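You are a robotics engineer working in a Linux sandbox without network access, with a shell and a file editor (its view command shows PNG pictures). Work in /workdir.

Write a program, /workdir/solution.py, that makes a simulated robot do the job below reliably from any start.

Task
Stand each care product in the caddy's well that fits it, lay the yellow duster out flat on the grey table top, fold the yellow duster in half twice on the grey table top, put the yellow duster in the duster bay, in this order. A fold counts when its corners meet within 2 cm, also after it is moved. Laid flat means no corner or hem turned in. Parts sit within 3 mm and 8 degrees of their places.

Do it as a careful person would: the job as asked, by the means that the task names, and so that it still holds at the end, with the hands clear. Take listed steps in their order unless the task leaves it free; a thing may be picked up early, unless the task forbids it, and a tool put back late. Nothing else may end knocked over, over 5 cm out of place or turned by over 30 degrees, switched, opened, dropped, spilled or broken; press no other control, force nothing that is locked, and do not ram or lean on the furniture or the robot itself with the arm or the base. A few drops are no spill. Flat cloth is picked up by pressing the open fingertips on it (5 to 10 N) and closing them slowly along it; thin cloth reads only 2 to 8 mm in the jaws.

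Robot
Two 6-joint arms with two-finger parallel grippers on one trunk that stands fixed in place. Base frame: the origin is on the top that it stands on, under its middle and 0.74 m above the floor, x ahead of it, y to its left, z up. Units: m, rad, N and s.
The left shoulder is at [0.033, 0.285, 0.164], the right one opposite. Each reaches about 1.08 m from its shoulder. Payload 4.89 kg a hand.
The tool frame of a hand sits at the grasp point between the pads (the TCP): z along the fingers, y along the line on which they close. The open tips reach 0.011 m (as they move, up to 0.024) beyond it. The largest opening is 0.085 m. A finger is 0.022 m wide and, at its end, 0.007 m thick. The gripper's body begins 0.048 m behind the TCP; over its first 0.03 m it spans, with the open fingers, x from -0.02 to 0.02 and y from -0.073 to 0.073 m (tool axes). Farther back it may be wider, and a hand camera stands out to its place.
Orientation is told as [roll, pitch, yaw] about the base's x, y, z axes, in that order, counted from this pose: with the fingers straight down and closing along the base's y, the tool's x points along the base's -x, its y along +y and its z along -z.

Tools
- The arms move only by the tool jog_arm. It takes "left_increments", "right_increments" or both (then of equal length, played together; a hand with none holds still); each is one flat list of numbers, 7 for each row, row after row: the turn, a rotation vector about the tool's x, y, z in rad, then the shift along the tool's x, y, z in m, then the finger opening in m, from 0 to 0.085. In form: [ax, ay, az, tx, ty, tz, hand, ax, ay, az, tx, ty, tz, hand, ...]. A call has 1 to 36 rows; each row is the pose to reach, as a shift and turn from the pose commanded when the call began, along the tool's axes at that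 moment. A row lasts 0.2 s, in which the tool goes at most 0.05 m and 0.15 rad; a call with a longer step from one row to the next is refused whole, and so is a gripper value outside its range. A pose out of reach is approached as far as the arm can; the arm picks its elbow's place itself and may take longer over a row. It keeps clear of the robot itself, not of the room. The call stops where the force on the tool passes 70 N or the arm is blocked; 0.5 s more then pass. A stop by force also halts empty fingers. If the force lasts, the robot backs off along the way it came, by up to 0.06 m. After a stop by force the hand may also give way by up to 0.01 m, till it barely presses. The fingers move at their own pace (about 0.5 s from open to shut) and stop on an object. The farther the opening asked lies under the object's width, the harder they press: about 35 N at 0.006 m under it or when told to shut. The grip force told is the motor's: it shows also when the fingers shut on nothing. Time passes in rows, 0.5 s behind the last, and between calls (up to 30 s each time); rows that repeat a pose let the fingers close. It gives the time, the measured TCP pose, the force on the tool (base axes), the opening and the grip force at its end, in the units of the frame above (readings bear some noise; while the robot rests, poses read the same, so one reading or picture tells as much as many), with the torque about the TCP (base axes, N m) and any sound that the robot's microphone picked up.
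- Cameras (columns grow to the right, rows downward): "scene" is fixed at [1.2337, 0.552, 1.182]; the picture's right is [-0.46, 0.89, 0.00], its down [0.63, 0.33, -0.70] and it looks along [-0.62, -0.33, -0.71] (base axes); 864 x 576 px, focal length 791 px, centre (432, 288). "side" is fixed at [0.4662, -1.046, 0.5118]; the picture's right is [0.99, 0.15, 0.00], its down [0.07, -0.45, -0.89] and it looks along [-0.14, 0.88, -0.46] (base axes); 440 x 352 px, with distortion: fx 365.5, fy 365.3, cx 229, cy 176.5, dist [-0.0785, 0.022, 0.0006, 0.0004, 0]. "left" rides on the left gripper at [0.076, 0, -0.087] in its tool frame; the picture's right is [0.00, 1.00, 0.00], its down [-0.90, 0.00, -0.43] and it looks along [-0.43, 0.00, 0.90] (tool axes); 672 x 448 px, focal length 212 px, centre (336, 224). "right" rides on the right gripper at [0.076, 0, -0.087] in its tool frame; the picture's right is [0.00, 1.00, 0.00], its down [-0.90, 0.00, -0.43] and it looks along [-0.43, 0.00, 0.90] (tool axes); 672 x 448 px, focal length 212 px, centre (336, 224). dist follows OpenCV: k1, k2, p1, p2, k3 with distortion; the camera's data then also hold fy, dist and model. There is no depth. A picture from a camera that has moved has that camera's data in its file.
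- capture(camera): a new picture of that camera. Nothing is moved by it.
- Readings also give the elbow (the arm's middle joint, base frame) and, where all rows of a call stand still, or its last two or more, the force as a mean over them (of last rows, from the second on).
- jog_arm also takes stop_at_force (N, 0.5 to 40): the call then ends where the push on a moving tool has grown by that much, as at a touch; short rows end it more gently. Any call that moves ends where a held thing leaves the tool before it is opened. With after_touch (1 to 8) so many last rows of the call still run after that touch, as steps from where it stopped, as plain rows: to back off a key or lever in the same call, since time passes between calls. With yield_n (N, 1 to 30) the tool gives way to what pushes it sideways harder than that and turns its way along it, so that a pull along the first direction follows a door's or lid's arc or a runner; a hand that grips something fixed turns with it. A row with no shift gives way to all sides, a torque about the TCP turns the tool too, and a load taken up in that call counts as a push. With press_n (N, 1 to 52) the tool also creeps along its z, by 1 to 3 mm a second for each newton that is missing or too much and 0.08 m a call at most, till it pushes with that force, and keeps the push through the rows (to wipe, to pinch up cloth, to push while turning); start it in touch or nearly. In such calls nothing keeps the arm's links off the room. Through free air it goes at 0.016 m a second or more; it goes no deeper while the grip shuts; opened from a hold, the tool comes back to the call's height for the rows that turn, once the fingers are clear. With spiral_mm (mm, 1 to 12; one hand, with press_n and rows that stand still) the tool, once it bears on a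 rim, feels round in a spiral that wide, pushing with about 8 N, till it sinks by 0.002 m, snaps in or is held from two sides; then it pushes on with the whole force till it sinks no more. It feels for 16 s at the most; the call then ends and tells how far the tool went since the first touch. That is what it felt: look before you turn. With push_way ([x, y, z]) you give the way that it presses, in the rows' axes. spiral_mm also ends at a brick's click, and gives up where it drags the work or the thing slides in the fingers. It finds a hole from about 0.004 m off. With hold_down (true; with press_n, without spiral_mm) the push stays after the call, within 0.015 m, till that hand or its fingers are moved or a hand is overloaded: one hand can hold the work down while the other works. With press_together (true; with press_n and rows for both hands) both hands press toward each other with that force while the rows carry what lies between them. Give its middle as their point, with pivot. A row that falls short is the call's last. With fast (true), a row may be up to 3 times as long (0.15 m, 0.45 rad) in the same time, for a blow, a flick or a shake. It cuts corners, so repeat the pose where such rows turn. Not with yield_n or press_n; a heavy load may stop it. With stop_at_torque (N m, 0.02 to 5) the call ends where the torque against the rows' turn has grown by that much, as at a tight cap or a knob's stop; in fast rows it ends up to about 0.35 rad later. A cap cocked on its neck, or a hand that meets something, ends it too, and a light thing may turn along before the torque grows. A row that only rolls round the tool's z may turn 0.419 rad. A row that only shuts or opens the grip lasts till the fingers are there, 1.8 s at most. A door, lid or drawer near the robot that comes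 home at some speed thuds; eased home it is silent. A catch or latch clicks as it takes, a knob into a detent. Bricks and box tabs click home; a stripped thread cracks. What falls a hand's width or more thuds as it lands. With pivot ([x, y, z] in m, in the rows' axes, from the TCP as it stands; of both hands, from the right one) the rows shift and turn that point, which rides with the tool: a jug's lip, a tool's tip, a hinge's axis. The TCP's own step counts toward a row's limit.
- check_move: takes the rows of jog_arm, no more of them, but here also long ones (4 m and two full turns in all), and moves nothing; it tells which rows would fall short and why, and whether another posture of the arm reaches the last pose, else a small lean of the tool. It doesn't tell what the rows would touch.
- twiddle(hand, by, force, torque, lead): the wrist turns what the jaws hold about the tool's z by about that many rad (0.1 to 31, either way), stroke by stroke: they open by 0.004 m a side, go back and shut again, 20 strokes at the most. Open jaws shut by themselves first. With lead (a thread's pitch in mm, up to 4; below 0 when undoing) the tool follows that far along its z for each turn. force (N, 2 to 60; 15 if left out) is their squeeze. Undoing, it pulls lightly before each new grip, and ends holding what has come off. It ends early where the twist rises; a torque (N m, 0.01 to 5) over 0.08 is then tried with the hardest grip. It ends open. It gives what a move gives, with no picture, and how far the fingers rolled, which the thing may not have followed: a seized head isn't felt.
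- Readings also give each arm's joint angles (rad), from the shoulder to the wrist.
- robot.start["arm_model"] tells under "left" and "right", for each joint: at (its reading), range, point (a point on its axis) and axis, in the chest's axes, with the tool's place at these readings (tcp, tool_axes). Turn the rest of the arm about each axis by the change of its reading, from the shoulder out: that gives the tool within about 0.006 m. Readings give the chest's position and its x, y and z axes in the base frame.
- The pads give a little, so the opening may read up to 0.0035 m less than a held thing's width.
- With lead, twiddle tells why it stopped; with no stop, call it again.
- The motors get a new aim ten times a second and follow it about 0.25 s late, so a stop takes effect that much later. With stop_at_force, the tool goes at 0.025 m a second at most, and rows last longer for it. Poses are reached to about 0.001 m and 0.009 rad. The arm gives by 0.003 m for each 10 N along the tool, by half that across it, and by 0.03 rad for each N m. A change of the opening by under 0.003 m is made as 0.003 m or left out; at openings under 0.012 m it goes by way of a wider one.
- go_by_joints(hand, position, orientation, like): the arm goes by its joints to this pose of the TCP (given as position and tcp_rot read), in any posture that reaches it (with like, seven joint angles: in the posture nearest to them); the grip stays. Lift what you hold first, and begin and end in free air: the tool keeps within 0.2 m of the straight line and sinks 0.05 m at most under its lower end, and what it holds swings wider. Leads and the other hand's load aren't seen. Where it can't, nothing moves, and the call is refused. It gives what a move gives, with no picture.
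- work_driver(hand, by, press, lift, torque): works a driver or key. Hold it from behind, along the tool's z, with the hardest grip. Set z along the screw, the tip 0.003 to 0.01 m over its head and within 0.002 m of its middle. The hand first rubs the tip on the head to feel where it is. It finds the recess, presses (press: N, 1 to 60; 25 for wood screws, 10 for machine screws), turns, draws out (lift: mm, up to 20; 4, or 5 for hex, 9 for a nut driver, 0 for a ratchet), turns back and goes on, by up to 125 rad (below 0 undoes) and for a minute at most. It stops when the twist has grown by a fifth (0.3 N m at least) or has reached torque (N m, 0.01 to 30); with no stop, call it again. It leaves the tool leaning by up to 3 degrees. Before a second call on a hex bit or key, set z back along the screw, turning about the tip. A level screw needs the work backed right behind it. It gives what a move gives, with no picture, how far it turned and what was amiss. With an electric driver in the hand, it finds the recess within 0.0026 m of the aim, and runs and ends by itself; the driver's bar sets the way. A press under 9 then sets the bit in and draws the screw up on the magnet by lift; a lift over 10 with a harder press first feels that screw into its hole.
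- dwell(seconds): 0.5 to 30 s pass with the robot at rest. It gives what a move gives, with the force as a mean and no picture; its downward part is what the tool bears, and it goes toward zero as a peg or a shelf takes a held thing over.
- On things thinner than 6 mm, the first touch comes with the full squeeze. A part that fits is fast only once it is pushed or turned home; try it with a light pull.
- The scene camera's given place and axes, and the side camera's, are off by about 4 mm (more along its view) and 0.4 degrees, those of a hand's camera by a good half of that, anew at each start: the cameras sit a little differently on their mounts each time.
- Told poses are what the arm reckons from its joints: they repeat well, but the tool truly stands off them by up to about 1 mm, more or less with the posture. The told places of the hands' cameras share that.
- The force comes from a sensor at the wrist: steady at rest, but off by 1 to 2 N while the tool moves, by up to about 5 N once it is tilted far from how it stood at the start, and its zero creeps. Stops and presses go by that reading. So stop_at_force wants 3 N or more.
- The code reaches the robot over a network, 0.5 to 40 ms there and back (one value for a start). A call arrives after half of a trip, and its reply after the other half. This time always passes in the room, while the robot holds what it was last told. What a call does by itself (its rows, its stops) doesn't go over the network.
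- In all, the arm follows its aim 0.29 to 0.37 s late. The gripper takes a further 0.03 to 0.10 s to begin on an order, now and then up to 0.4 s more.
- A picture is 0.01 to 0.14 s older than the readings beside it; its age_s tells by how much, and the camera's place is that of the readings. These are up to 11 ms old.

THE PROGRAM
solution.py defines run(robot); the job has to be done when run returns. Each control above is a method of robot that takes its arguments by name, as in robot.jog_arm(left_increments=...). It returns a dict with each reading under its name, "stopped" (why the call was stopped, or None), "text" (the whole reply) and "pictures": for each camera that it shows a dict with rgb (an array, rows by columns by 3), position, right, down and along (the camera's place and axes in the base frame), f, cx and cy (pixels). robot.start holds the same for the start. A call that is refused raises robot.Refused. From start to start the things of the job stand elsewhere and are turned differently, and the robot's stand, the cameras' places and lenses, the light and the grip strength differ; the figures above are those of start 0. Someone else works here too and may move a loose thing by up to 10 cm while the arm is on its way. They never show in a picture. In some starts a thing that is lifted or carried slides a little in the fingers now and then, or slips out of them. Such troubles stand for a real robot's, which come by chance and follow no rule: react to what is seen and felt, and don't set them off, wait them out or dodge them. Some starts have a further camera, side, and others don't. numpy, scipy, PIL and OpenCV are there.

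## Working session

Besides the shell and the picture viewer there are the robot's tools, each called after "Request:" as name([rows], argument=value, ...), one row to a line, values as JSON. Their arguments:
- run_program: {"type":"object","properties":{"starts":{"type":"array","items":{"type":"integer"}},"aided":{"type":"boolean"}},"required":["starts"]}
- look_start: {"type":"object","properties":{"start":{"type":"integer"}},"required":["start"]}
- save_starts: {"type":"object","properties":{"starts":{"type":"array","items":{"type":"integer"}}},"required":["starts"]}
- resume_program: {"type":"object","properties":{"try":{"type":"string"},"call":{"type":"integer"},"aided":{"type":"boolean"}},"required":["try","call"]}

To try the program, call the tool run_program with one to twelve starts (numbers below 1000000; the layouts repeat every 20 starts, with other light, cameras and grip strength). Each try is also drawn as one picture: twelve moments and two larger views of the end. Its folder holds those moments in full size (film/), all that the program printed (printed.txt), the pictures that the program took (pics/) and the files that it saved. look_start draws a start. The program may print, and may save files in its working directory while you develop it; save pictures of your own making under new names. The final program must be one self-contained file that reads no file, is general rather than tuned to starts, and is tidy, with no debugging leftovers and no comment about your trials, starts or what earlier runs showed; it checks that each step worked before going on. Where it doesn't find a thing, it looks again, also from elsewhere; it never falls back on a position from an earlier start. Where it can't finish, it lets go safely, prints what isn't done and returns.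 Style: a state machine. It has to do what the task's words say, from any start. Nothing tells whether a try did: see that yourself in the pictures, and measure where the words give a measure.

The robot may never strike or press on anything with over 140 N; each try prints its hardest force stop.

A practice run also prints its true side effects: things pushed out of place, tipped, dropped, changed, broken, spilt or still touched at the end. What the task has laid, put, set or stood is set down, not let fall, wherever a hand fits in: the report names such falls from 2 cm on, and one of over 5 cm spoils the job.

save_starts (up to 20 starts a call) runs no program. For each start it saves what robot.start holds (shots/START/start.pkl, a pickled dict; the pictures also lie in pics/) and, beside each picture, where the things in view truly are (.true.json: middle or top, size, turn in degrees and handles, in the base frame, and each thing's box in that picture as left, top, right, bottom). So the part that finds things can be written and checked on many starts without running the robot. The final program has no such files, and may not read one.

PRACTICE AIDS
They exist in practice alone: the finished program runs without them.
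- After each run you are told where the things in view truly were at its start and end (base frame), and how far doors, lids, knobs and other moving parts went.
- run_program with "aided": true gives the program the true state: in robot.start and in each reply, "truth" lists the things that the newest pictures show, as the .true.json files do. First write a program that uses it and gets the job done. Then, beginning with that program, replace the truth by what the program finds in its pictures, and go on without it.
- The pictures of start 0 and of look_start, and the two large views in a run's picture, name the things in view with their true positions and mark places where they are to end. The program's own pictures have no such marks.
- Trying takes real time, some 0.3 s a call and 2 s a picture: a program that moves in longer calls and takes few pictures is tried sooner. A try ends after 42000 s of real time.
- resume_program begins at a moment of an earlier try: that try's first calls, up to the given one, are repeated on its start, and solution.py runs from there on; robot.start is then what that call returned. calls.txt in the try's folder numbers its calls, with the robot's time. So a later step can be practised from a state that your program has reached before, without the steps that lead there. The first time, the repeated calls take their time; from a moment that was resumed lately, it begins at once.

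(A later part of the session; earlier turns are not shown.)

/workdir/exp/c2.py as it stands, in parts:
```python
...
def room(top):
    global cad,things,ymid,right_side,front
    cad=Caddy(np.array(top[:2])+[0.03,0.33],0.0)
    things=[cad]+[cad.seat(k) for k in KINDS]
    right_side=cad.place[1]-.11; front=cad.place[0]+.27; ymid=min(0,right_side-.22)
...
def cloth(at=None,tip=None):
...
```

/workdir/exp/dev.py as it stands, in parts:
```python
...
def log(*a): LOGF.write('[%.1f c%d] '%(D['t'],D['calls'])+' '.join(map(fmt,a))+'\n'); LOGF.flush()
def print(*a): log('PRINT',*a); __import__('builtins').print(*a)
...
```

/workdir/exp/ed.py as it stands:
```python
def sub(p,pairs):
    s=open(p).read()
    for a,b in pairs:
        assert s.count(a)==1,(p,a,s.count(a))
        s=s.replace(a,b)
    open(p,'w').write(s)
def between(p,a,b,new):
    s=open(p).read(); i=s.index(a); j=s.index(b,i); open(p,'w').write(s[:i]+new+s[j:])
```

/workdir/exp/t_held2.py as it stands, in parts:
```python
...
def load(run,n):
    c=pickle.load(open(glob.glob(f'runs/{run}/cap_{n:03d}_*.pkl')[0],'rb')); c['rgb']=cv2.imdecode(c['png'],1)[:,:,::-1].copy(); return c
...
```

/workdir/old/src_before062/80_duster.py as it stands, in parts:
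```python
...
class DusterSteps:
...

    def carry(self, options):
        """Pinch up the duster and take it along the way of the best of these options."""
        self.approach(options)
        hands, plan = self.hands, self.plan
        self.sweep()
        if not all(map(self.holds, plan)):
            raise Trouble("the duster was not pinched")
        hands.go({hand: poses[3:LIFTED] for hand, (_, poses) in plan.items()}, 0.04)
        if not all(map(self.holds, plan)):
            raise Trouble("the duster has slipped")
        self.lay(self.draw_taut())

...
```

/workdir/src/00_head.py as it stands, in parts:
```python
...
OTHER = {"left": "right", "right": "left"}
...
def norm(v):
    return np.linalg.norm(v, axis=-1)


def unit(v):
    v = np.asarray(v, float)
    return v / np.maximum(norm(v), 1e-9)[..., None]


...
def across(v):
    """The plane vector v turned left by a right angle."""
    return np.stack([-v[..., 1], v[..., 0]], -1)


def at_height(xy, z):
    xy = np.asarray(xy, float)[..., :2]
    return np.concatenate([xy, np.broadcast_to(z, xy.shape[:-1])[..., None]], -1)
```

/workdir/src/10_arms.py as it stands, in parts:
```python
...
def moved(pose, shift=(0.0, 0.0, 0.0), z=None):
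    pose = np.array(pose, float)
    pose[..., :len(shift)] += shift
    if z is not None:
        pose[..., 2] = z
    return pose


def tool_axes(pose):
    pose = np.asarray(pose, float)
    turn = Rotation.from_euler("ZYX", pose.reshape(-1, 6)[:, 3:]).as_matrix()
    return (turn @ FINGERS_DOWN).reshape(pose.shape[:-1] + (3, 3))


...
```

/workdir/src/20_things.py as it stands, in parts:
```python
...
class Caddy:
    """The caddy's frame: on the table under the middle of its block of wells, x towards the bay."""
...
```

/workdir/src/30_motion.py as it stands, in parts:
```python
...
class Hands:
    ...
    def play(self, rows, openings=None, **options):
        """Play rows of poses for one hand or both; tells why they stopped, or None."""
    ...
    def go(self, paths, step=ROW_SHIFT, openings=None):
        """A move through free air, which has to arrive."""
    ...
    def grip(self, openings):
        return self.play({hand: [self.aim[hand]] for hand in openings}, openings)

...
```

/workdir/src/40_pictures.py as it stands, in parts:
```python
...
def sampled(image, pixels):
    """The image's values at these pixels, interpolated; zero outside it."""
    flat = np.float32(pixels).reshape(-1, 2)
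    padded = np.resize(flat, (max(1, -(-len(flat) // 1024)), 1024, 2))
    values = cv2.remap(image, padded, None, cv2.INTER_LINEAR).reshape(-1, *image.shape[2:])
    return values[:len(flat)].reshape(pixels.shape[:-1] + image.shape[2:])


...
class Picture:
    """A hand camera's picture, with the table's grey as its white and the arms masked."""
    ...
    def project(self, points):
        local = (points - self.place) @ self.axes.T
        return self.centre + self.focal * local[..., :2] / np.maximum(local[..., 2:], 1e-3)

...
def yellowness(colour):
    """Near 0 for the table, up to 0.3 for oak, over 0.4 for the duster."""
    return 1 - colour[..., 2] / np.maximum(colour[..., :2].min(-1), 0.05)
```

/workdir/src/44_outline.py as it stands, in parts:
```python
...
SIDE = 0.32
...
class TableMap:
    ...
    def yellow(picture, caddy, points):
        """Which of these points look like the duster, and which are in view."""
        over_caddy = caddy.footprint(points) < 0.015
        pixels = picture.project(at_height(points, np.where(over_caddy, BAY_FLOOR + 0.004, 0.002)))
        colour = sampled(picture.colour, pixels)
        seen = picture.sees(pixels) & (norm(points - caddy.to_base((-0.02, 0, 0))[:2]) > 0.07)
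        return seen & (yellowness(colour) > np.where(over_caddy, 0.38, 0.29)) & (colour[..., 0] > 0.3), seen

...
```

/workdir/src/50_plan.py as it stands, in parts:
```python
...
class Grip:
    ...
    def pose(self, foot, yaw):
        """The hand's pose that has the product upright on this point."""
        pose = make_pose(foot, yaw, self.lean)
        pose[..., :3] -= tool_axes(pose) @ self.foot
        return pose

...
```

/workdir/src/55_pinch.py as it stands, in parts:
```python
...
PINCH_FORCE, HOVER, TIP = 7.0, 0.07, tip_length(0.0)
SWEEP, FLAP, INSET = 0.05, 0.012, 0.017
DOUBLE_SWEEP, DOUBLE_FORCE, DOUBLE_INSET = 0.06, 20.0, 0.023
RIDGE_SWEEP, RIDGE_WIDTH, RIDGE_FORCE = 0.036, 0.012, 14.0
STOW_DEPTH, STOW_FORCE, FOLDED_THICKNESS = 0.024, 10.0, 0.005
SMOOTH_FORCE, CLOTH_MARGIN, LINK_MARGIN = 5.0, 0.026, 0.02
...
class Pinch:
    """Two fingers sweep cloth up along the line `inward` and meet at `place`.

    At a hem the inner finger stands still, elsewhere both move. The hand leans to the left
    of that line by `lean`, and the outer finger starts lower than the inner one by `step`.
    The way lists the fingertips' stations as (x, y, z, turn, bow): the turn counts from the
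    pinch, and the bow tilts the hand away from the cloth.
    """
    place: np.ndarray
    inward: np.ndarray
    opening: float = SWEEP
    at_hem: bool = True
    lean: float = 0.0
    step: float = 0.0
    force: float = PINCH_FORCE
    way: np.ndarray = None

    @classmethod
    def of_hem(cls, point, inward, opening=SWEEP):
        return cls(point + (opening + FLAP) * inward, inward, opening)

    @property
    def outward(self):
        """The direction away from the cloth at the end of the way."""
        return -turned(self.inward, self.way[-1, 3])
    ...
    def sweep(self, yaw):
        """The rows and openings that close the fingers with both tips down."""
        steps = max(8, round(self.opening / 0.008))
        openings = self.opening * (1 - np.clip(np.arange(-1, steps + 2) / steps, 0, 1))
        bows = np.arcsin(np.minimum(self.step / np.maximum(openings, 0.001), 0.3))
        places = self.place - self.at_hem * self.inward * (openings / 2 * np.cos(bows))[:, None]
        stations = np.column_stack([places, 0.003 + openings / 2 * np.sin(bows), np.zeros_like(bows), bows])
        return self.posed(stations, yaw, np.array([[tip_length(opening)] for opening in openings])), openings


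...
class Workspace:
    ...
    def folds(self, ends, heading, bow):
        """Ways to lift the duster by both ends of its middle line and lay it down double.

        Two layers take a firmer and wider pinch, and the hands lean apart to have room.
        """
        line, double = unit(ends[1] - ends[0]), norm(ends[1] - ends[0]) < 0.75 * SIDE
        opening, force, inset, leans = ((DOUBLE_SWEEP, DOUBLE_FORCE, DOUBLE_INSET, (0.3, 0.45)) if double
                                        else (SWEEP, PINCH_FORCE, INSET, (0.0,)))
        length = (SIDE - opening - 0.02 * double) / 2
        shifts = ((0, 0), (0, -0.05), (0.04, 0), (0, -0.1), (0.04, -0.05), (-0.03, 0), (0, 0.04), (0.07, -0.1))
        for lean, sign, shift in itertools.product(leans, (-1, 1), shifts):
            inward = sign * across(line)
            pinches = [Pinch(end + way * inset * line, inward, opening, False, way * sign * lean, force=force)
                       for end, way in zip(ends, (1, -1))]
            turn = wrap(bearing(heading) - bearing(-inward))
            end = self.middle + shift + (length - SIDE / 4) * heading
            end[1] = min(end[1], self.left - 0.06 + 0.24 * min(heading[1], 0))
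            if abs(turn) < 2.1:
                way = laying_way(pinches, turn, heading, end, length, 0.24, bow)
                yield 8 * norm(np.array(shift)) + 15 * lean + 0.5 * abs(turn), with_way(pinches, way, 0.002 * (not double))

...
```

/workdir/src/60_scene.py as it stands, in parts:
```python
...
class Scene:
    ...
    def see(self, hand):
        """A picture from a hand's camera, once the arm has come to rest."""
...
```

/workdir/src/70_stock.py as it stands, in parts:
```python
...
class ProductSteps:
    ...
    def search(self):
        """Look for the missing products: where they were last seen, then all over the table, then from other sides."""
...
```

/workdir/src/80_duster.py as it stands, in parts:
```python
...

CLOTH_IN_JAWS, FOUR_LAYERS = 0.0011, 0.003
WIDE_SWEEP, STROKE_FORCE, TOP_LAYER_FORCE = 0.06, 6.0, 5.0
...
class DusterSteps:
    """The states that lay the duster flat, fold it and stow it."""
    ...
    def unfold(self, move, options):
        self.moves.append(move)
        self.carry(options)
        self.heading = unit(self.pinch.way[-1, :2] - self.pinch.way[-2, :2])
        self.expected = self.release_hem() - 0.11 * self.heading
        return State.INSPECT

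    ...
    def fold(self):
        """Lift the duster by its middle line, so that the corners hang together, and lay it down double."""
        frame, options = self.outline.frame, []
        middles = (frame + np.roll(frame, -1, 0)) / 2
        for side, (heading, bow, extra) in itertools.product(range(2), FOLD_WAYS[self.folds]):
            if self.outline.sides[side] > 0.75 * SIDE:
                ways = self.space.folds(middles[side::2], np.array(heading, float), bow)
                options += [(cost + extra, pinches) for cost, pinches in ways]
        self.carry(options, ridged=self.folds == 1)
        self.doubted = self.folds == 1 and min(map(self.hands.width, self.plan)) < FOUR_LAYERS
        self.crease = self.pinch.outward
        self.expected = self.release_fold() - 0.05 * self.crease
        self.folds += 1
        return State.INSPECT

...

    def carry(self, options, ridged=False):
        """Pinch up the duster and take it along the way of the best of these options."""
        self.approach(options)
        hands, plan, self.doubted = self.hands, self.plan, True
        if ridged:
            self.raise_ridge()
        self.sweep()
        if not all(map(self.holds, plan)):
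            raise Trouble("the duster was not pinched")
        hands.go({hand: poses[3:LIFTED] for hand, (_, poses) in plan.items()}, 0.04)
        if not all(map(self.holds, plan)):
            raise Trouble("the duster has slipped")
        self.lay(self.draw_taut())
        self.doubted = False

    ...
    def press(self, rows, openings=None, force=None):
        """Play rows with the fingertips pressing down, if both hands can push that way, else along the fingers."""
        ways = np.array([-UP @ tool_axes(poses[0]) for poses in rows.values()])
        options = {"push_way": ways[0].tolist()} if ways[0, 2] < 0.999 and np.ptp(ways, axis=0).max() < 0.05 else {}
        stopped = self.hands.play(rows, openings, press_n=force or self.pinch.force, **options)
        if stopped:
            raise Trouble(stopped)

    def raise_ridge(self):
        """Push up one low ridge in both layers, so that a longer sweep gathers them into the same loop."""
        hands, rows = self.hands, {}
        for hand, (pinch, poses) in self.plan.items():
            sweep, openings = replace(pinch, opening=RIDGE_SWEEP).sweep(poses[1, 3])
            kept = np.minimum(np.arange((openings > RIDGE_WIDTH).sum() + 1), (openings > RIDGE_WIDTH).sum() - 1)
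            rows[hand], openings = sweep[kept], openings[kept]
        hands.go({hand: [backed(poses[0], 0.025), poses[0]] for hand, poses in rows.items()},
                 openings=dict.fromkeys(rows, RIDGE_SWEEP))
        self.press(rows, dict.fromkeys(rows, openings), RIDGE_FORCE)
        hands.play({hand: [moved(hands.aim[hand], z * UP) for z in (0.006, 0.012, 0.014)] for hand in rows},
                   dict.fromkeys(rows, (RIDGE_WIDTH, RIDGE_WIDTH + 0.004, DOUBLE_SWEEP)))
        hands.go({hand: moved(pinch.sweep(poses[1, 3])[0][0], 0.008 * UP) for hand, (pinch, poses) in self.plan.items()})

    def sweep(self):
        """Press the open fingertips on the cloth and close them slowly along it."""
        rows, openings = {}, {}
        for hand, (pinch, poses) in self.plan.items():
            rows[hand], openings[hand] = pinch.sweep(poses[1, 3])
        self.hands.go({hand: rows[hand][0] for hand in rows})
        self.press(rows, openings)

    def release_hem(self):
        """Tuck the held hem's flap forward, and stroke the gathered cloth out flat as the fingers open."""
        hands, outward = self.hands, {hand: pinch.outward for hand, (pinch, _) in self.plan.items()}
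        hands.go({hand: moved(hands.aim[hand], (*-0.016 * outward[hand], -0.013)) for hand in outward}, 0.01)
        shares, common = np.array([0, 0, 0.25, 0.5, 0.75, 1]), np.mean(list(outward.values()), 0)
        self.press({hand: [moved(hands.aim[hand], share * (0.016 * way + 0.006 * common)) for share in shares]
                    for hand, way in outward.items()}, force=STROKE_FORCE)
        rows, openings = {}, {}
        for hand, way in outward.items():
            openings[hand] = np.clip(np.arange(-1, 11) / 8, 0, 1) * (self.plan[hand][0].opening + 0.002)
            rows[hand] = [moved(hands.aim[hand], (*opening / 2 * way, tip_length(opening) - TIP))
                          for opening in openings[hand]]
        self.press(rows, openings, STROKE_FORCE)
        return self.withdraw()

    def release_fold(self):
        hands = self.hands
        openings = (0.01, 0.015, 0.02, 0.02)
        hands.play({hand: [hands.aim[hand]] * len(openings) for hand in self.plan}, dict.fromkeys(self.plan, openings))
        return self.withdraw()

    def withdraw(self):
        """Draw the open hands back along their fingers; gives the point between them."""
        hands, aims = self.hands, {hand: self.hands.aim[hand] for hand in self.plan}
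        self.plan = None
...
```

View /workdir/v/g.png

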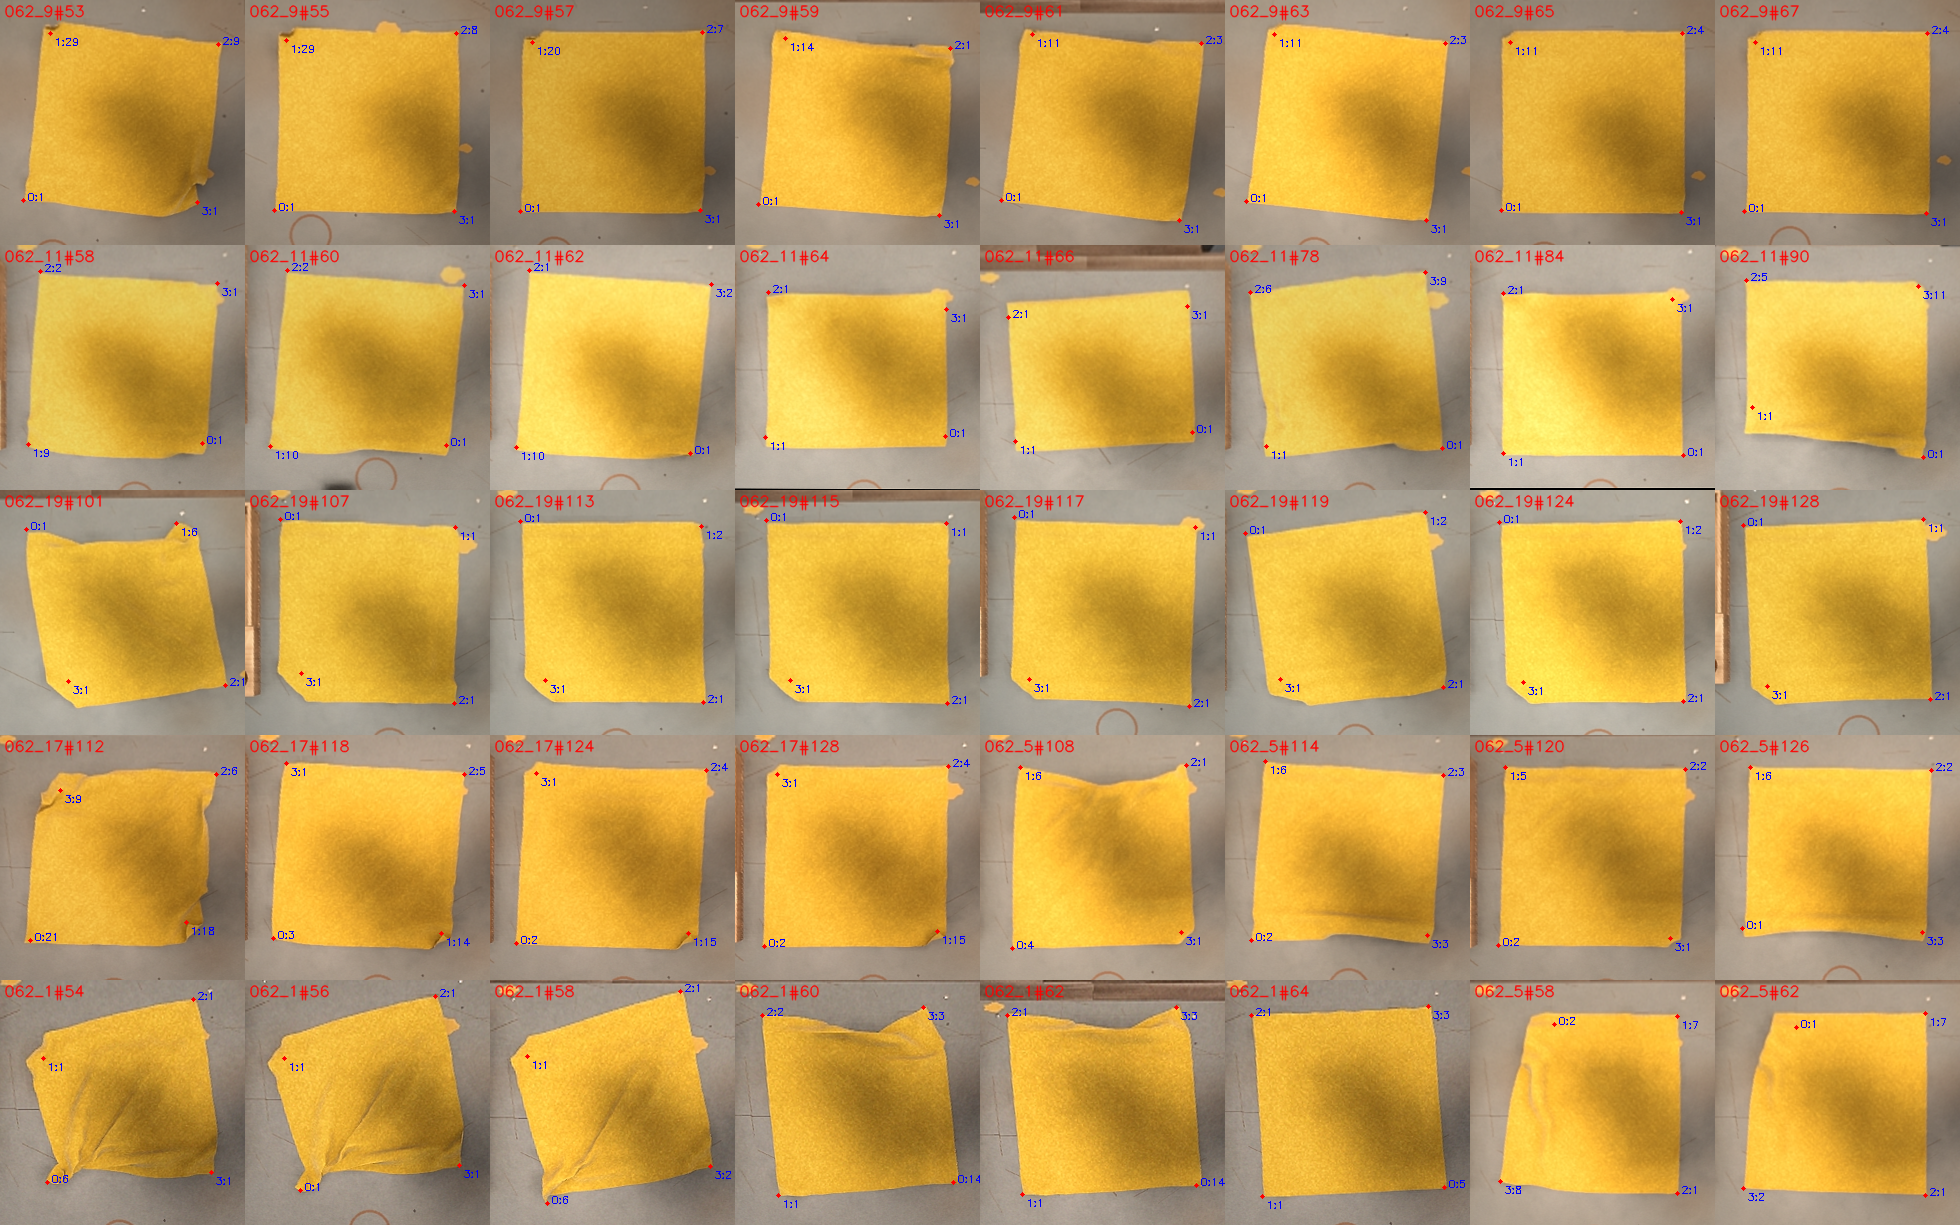

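```bash
cd /workdir; python3 - <<'EOF'
exec(open('exp/ed.py').read())
sub('src/55_pinch.py',[("""DOUBLE_SWEEP, DOUBLE_FORCE, DOUBLE_INSET = 0.06, 20.0, 0.023
RIDGE_SWEEP, RIDGE_WIDTH, RIDGE_FORCE = 0.036, 0.012, 14.0
""","""DOUBLE_SWEEP, DOUBLE_GATHER, DOUBLE_FORCE, DOUBLE_INSET = 0.05, 0.034, 12.0, 0.023
"""),
("""    of that line by `lean`, and the outer finger starts lower than the inner one by `step`.
""","""    of that line by `lean`, the outer finger starts lower than the inner one by `step`, and
    the fingers leave the table with the opening `rest` still to close.
"""),
("""    force: float = PINCH_FORCE
""","""    force: float = PINCH_FORCE
    rest: float = 0.0
"""),
("""        openings = self.opening * (1 - np.clip(np.arange(-1, steps + 2) / steps, 0, 1))
""","""        openings = np.interp(np.arange(-1, steps + 2), (0, steps), (self.opening, self.rest))
"""),
("""        Two layers take a firmer and wider pinch, and the hands lean apart to have room.
""","""        Two layers take a firmer pinch and a low ridge that both share, and the hands lean apart to have room.
"""),
("""        opening, force, inset, leans = ((DOUBLE_SWEEP, DOUBLE_FORCE, DOUBLE_INSET, (0.3, 0.45)) if double
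                                        else (SWEEP, PINCH_FORCE, INSET, (0.0,)))
        length = (SIDE - opening - 0.02 * double) / 2
""","""        inset, leans, length = (DOUBLE_INSET, (0.3, 0.45), 0.13) if double else (INSET, (0.0,), (SIDE - SWEEP) / 2)
        firm = {"opening": DOUBLE_SWEEP, "rest": DOUBLE_SWEEP - DOUBLE_GATHER, "force": DOUBLE_FORCE} if double else {}
"""),
("""Pinch(end + way * inset * line, inward, opening, False, way * sign * lean, force=force)""","""Pinch(end + way * inset * line, inward, at_hem=False, lean=way * sign * lean, **firm)""")])
between('src/80_duster.py','    def raise_ridge','    def release_hem','''    def sweep(self):
        """Press the open fingertips on the cloth and close them slowly along it."""
        rows, openings = {}, {}
        for hand, (pinch, poses) in self.plan.items():
            rows[hand], openings[hand] = pinch.sweep(poses[1, 3])
        self.hands.go({hand: rows[hand][0] for hand in rows})
        self.press(rows, openings)
        if self.pinch.rest:
            self.clamp_ridge(rows, openings)

    def clamp_ridge(self, rows, openings):
        """See that the lower layer has risen with the upper one, else sweep again; then shut just above the cloth."""
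        hands = self.hands
        hand = min(self.plan, key=lambda hand: self.plan[hand][0].place @ self.crease)
        for force in (1.5 * DOUBLE_FORCE, 2 * DOUBLE_FORCE):
            if self.notch(self.scene.see(hand), self.plan[hand][0]) > 0.004:
                break
            self.press({hand: poses[::-1] for hand, poses in rows.items()},
                       {hand: widths[::-1] for hand, widths in openings.items()})
            self.press(rows, openings, force)
        hands.play({hand: [moved(hands.aim[hand], z=hands.pose(hand)[2] + 0.0025)] for hand in rows})
        hands.grip(dict.fromkeys(rows, 0.0))

    def notch(self, picture, pinch):
        """How far the bare table shows under the hem in front of a pinch."""
        along, out = np.arange(-0.036, 0.037, 0.002), np.arange(0.008, 0.045, 0.001)
        outward = across(pinch.inward) * -np.sign(across(pinch.inward) @ self.crease)
        points = pinch.place + along[:, None, None] * pinch.inward + out[:, None] * outward
        reach = np.where(self.map.yellow(picture, self.scene.caddy, points)[0], out, out[0]).max(1)
        return min(reach[along < -0.015].max(), reach[along > 0.015].max()) - reach[np.abs(along) < 0.012].min()

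''')
sub('src/80_duster.py',[("""    def carry(self, options, ridged=False):""","""    def carry(self, options):"""),("""        if ridged:
            self.raise_ridge()
""",""),("""        self.carry(options, ridged=self.folds == 1)
        self.doubted = self.folds == 1 and min(map(self.hands.width, self.plan)) < FOUR_LAYERS
""","""        self.carry(options)
"""),("CLOTH_IN_JAWS, FOUR_LAYERS = 0.0011, 0.003","CLOTH_IN_JAWS = 0.0011")])
EOF
cat > exp/t_notch.py <<'EOF'
import glob,pickle,json,numpy as np,time,math,sys,cv2
exec(compile(''.join(open(f).read() for f in sorted(glob.glob('/workdir/src/[0-9]*.py'))),'src','exec'),globals())
class R: pass
for pat in sys.argv[1:]:
  for f in sorted(glob.glob('/workdir/runs/%s*/cap_*_fold_*.pkl'%pat)):
    if not any(k in f for k in ('pinched','swept')): continue
    c=pickle.load(open(f,'rb')); h=c['cam']; o=OTHER[h]; K=np.array(c['truth']['yellow duster']['own_corners']).mean(0)
    if norm(c['poses'][h][:2]-K[:2])>norm(c['poses'][o][:2]-K[:2]): continue
    c['rgb']=cv2.imdecode(c['png'],1)[:,:,::-1].copy(); P=Picture(c,c['arms'],c['mount']); p=c['poses'][h]; A=tool_axes(p)
    s=DusterSteps(None,R()); s.scene.caddy=Caddy(np.array([.28,.7,0]),0.); s.crease=unit(c['poses'][o][:2]-p[:2])
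    print(f[14:],'w%.1f'%(1000*c['widths'][h]),'notch %.0f'%(1000*s.notch(P,Pinch((p[:3]+TIP*A[:,2])[:2],unit(A[:2,1])))))
EOF
python3 exp/t_notch.py 063 064 065 066 067 068 069 070 027 028 029 062 | cut -c1-70 | paste - - ; grep -h STACK runs/062_start*/log.txt | sed 's/.*STACK//;s/order.*gap/gap/;s/ u \[.*len/ len/' | sort -k1,1 -k3n
```

```text
063_start4/cap_003_fold_pinched.pkl w3.2 notch 6	064_start4/cap_003_fold_pinched.pkl w3.6 notch 11
065_start4/cap_003_fold_pinched.pkl w2.4 notch 14	066_start4/cap_003_fold_pinched.pkl w3.2 notch 7
067_start4/cap_003_fold_pinched.pkl w2.0 notch 1	068_start4/cap_003_fold_swept.pkl w12.4 notch 12
068_start4/cap_005_fold_pinched.pkl w4.1 notch 10	069_start4/cap_003_fold_swept.pkl w12.4 notch 13
069_start4/cap_005_fold_pinched.pkl w3.6 notch 11	070_start4/cap_003_fold_pinched.pkl w4.1 notch 0
028_start4/cap_003_fold_pinched.pkl w3.6 notch 9	029_start4/cap_003_fold_pinched.pkl w4.4 notch 8
062_start0/cap_064_fold_pinched.pkl w6.1 notch 1	062_start0/cap_103_fold_pinched.pkl w12.8 notch 15
062_start1/cap_071_fold_pinched.pkl w6.0 notch 10	062_start11/cap_109_fold_pinched.pkl w4.0 notch 3
062_start12/cap_089_fold_pinched.pkl w7.3 notch 4	062_start12/cap_126_fold_pinched.pkl w7.6 notch 1
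062_start14/cap_068_fold_pinched.pkl w13.2 notch 13	062_start14/cap_113_fold_pinched.pkl w4.8 notch 8
062_start15/cap_067_fold_pinched.pkl w4.0 notch 12	062_start15/cap_109_fold_pinched.pkl w6.1 notch 1
062_start17/cap_063_fold_pinched.pkl w4.5 notch 13	062_start18/cap_071_fold_pinched.pkl w7.2 notch 5
062_start18/cap_110_fold_pinched.pkl w10.4 notch 11	062_start18/cap_139_fold_pinched.pkl w11.2 notch 6
062_start19/cap_061_fold_pinched.pkl w4.8 notch 2	062_start5/cap_074_fold_pinched.pkl w7.3 notch 6
062_start6/cap_066_fold_pinched.pkl w4.1 notch 9	062_start9/cap_101_fold_pinched.pkl w4.0 notch 1
 bay gap 18 sides [166.0, 168.0, 169.0, 167.0] dent 5 len 173 wid 170
 bay gap 20 sides [166.0, 174.0, 163.0, 165.0] dent 8 len 177 wid 170
 bay gap 21 sides [172.0, 171.0, 165.0, 158.0] dent 5 len 178 wid 172
 bay gap 21 sides [176.0, 168.0, 164.0, 160.0] dent 7 len 179 wid 173
 bay gap 26 sides [169.0, 171.0, 168.0, 158.0] dent 6 len 172 wid 174
 bay gap 30 sides [181.0, 177.0, 165.0, 155.0] dent 15 len 183 wid 177
 bay gap 33 sides [188.0, 167.0, 172.0, 159.0] dent 18 len 189 wid 170
 table gap 20 sides [167.0, 168.0, 167.0, 168.0] dent 3 len 170 wid 170
 table gap 25 sides [163.0, 179.0, 164.0, 165.0] dent 9 len 171 wid 179
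 table gap 25 sides [172.0, 180.0, 166.0, 164.0] dent 17 len 180 wid 172
 table gap 25 sides [174.0, 165.0, 166.0, 181.0] dent 16 len 181 wid 174
 table gap 27 sides [169.0, 162.0, 168.0, 173.0] dent 7 len 171 wid 174
 table gap 28 sides [166.0, 167.0, 168.0, 177.0] dent 11 len 180 wid 170
 table gap 28 sides [173.0, 171.0, 162.0, 173.0] dent 9 len 176 wid 174
 table gap 29 sides [170.0, 169.0, 164.0, 178.0] dent 17 len 180 wid 171
 table gap 29 sides [170.0, 179.0, 165.0, 168.0] dent 12 len 180 wid 172
 table gap 29 sides [170.0, 180.0, 165.0, 167.0] dent 12 len 181 wid 173
 table gap 30 sides [168.0, 165.0, 166.0, 182.0] dent 15 len 183 wid 173
 table gap 31 sides [163.0, 178.0, 168.0, 173.0] dent 14 len 179 wid 170
 table gap 31 sides [168.0, 188.0, 163.0, 167.0] dent 13 len 186 wid 171
 table gap 32 sides [167.0, 186.0, 166.0, 167.0] dent 16 len 185 wid 169
 table gap 35 sides [169.0, 162.0, 162.0, 191.0] dent 15 len 194 wid 187
 table gap 41 sides [166.0, 167.0, 186.0, 166.0] dent 17 len 191 wid 179
 table gap 45 sides [178.0, 161.0, 195.0, 175.0] dent 17 len 212 wid 198
 table gap 49 sides [176.0, 170.0, 178.0, 174.0] dent 18 len 187 wid 181
 table gap 51 sides [185.0, 171.0, 160.0, 178.0] dent 20 len 189 wid 192
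```

```bash
cd /workdir; python3 - <<'EOF'
exec(open('exp/ed.py').read())
sub('src/80_duster.py',[("""        reach = np.where(self.map.yellow(picture, self.scene.caddy, points)[0], out, out[0]).max(1)
""","""        yellow = yellowness(sampled(picture.colour, picture.project(at_height(points, 0.002)))) > 0.33
        reach = np.where(yellow, out, out[0]).max(1)
""")])
EOF
python3 exp/t_notch.py 063 064 065 066 067 068 069 070 027 028 029 062 | cut -c1-70 | paste - - ; python3 zl.py 6 062_0:64,103 062_11:109 062_12:89,126 062_15:109 062_18:71 062_19:61 062_9:101 062_5:74 062_14:113 062_6:66
```

```text
063_start4/cap_003_fold_pinched.pkl w3.2 notch 5	064_start4/cap_003_fold_pinched.pkl w3.6 notch 5
065_start4/cap_003_fold_pinched.pkl w2.4 notch 1	066_start4/cap_003_fold_pinched.pkl w3.2 notch 6
067_start4/cap_003_fold_pinched.pkl w2.0 notch 1	068_start4/cap_003_fold_swept.pkl w12.4 notch 9
068_start4/cap_005_fold_pinched.pkl w4.1 notch 9	069_start4/cap_003_fold_swept.pkl w12.4 notch 13
069_start4/cap_005_fold_pinched.pkl w3.6 notch 12	070_start4/cap_003_fold_pinched.pkl w4.1 notch -1
028_start4/cap_003_fold_pinched.pkl w3.6 notch 8	029_start4/cap_003_fold_pinched.pkl w4.4 notch 5
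062_start0/cap_064_fold_pinched.pkl w6.1 notch 1	062_start0/cap_103_fold_pinched.pkl w12.8 notch 1
062_start1/cap_071_fold_pinched.pkl w6.0 notch 4	062_start11/cap_109_fold_pinched.pkl w4.0 notch 3
062_start12/cap_089_fold_pinched.pkl w7.3 notch 4	062_start12/cap_126_fold_pinched.pkl w7.6 notch 0
062_start14/cap_068_fold_pinched.pkl w13.2 notch 2	062_start14/cap_113_fold_pinched.pkl w4.8 notch 5
062_start15/cap_067_fold_pinched.pkl w4.0 notch 4	062_start15/cap_109_fold_pinched.pkl w6.1 notch 0
062_start17/cap_063_fold_pinched.pkl w4.5 notch 2	062_start18/cap_071_fold_pinched.pkl w7.2 notch 6
062_start18/cap_110_fold_pinched.pkl w10.4 notch 6	062_start18/cap_139_fold_pinched.pkl w11.2 notch 4
062_start19/cap_061_fold_pinched.pkl w4.8 notch 2	062_start5/cap_074_fold_pinched.pkl w7.3 notch 0
062_start6/cap_066_fold_pinched.pkl w4.1 notch 3	062_start9/cap_101_fold_pinched.pkl w4.0 notch -1
```

View /workdir/v/g.png

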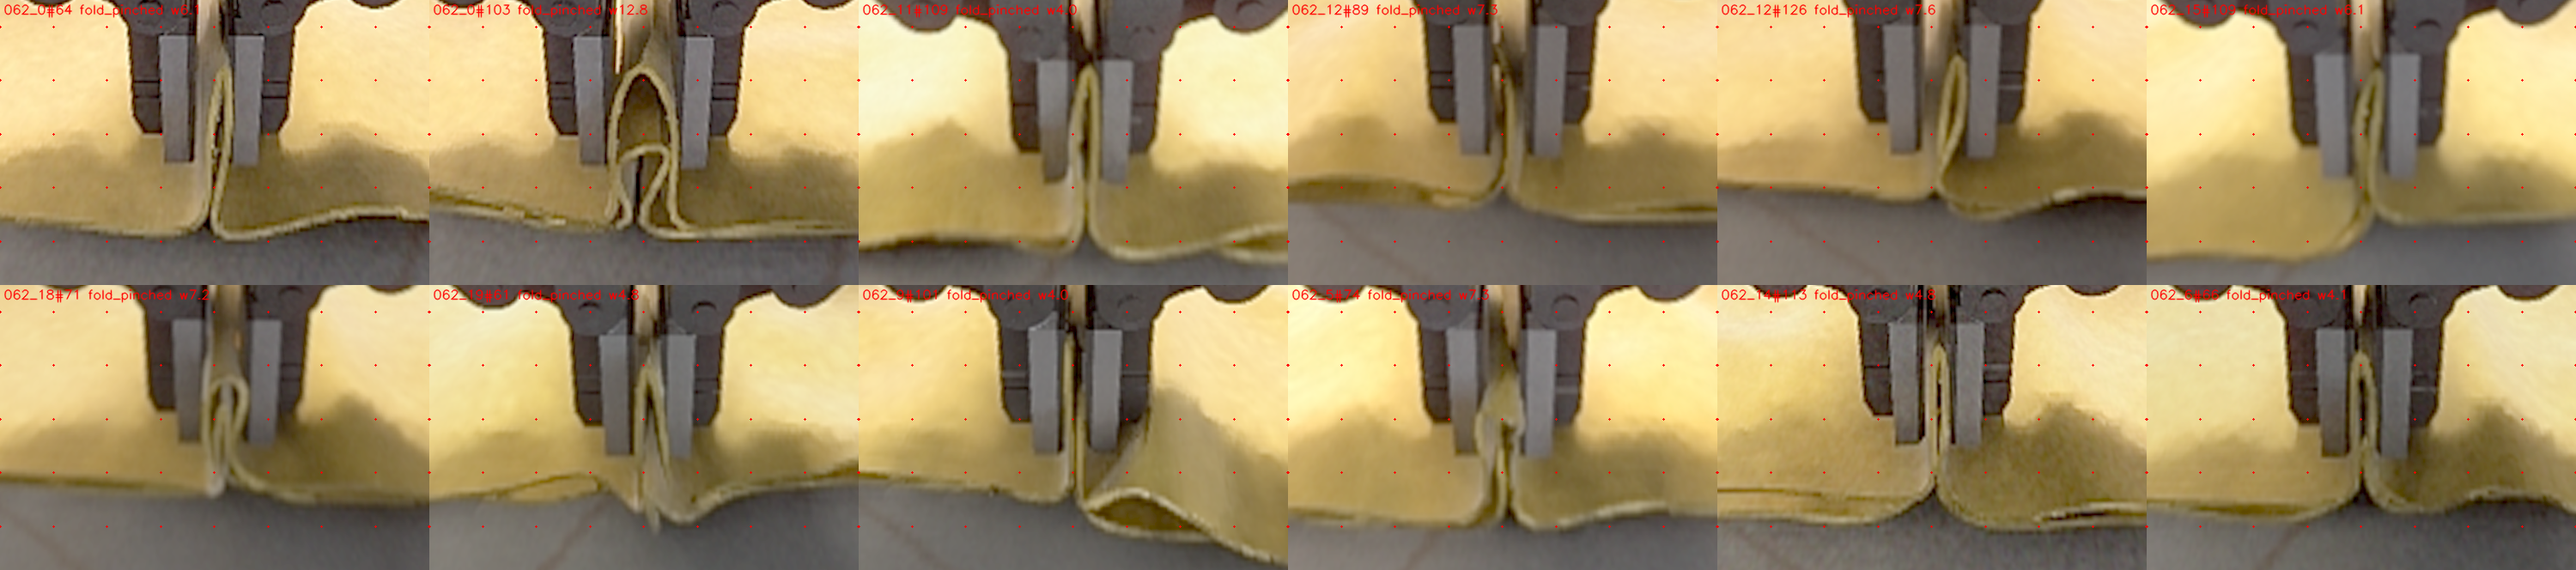

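```bash
cd /workdir; python3 - <<'EOF'
import glob,re,numpy as np
for d in sorted(glob.glob('runs/062_start*'),key=lambda d:int(d.split('start')[1])):
    L=open(d+'/log.txt').read().splitlines(); out=[]; act=None; c=None; info=''
    for i,l in enumerate(L):
        if ' STATE ' in l and 'INSPECT' not in l and 'RECOVER' not in l: act=l.split()[-1]; info=''; ws=[]
        if act=='HANG' and 'best_plan' in l and '[[' in l:
            p,inw=[np.array(eval(x)) for x in re.search(r'(?:left|right), (\[[^\]]*\]), (\[[^\]]*\])',l).groups()]; tip=p-.072*inw; dist=np.linalg.norm(c[:,:2]-tip,axis=1); info='n%d'%(dist<.035).sum(); hand=re.search(r'(left|right)',l)[1][0]
        if act=='HANG' and ' jog ' in l and info:
            m=re.search(r' %s \[[^\]]*\] w (\S+)'%hand,l)
            if m: ws.append(float(m[1]))
        if ' find ' in l and 'area' in l:
            m=re.search(r'TRUE (\S+) (\S+) (\[\[.*\]\]) pairs (.*)',l); c=np.array(eval(m[3]))
            if act=='HANG' and info:
                w=[x for x in ws if x<.02]; out.append('%s w%.1f>%d(%d)'%(info,1000*w[min(1,len(w)-1)] if w else -1,100*float(m[1]),eval(m[4])[-1])); info=''
            elif act!='HANG' and act in('FOLD','STOW','SPREAD','OPEN_OUT') and (not out or out[-1]!=act[0]+act[1]): out.append(act[0]+act[1])
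    print(d[9:],' '.join(out))
EOF
```

```text
start0 n1 w2.3>54(414) OP SP FO ST n0 w4.8>19(46) n0 w3.6>23(50) n0 w2.7>39(230) OP SP FO ST n0 w3.6>24(57) n0 w3.2>34(227) OP SP n1 w2.3>48(363) OP SP
start1 n0 w3.6>27(323) OP SP FO ST n0 w4.4>17(47) n0 w4.0>23(59) n0 w6.8>26(164) n0 w3.6>33(215) SP n1 w7.6>26(126) n0 w3.2>26(169) n1 w4.0>32(170) SP n0 w3.6>34(290) SP n0 w6.4>37(269) OP SP
start5 n1 w4.4>33(282) OP SP FO ST n0 w4.4>17(55) n0 w0.0>18(54) n0 w0.8>19(104) n0 w5.7>33(207) SP FO n0 w3.6>33(214) SP
start6 n1 w2.2>54(376) OP SP FO n0 w4.1>26(110) n0 w4.1>23(58) n0 w3.0>30(141) SP FO n2 w4.1>44(288) OP SP n1 w3.0>38(360) OP SP n1 w1.9>47(349)
start9 n1 w2.7>50(405) OP SP FO n2 w3.2>37(232) SP FO n0 w2.7>28(67) n0 w4.0>24(124) n0 w4.0>27(150) n0 w6.4>33(156) SP n0 w2.7>35(203)
start11 n1 w2.9>56(411) OP SP n0 w3.6>55(342) OP SP FO n0 w4.8>26(80) n0 w4.4>34(202) SP FO
start12 n1 w6.7>24(253) n1 w6.4>30(292) SP n1 w2.5>32(365) OP SP FO ST n0 w3.9>24(135) n0 w3.9>23(49) n0 w4.8>27(66) n2 w3.6>31(282) SP FO
start14 n0 w4.0>32(308) OP SP FO n0 w6.5>25(60) n0 w6.0>17(53) n0 w10.0>24(121) n0 w8.4>24(129) n1 w1.9>34(335) OP SP n1 w4.0>38(421) OP SP FO ST
start15 n0 w4.4>37(328) OP SP FO n0 w4.0>28(52) n0 w3.2>23(72) n0 w8.0>40(315) OP SP n1 w2.1>41(426) OP SP FO n0 w4.4>23(85) n0 w7.2>35(310) SP FO
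start17 n1 w3.2>52(419) OP SP FO ST n0 w5.6>26(124) n0 w3.2>17(78) n0 w4.8>24(186) n3 w7.2>21(91) n0 w4.8>26(130) n2 w6.1>28(186) n0 w2.4>35(213) OP SP n0 w3.5>47(259) OP SP n1 w9.9>35(380) OP SP
start18 n1 w2.4>70(412) OP SP FO ST n0 w4.0>22(65) n0 w3.2>32(239) OP SP FO n0 w3.6>27(106) n0 w3.6>41(289) OP SP FO
start19 n1 w3.0>50(397) OP SP FO ST n0 w5.2>23(33) n0 w4.8>23(52) n0 w7.0>21(128) n0 w4.8>31(266) OP SP n1 w2.2>44(415)
```

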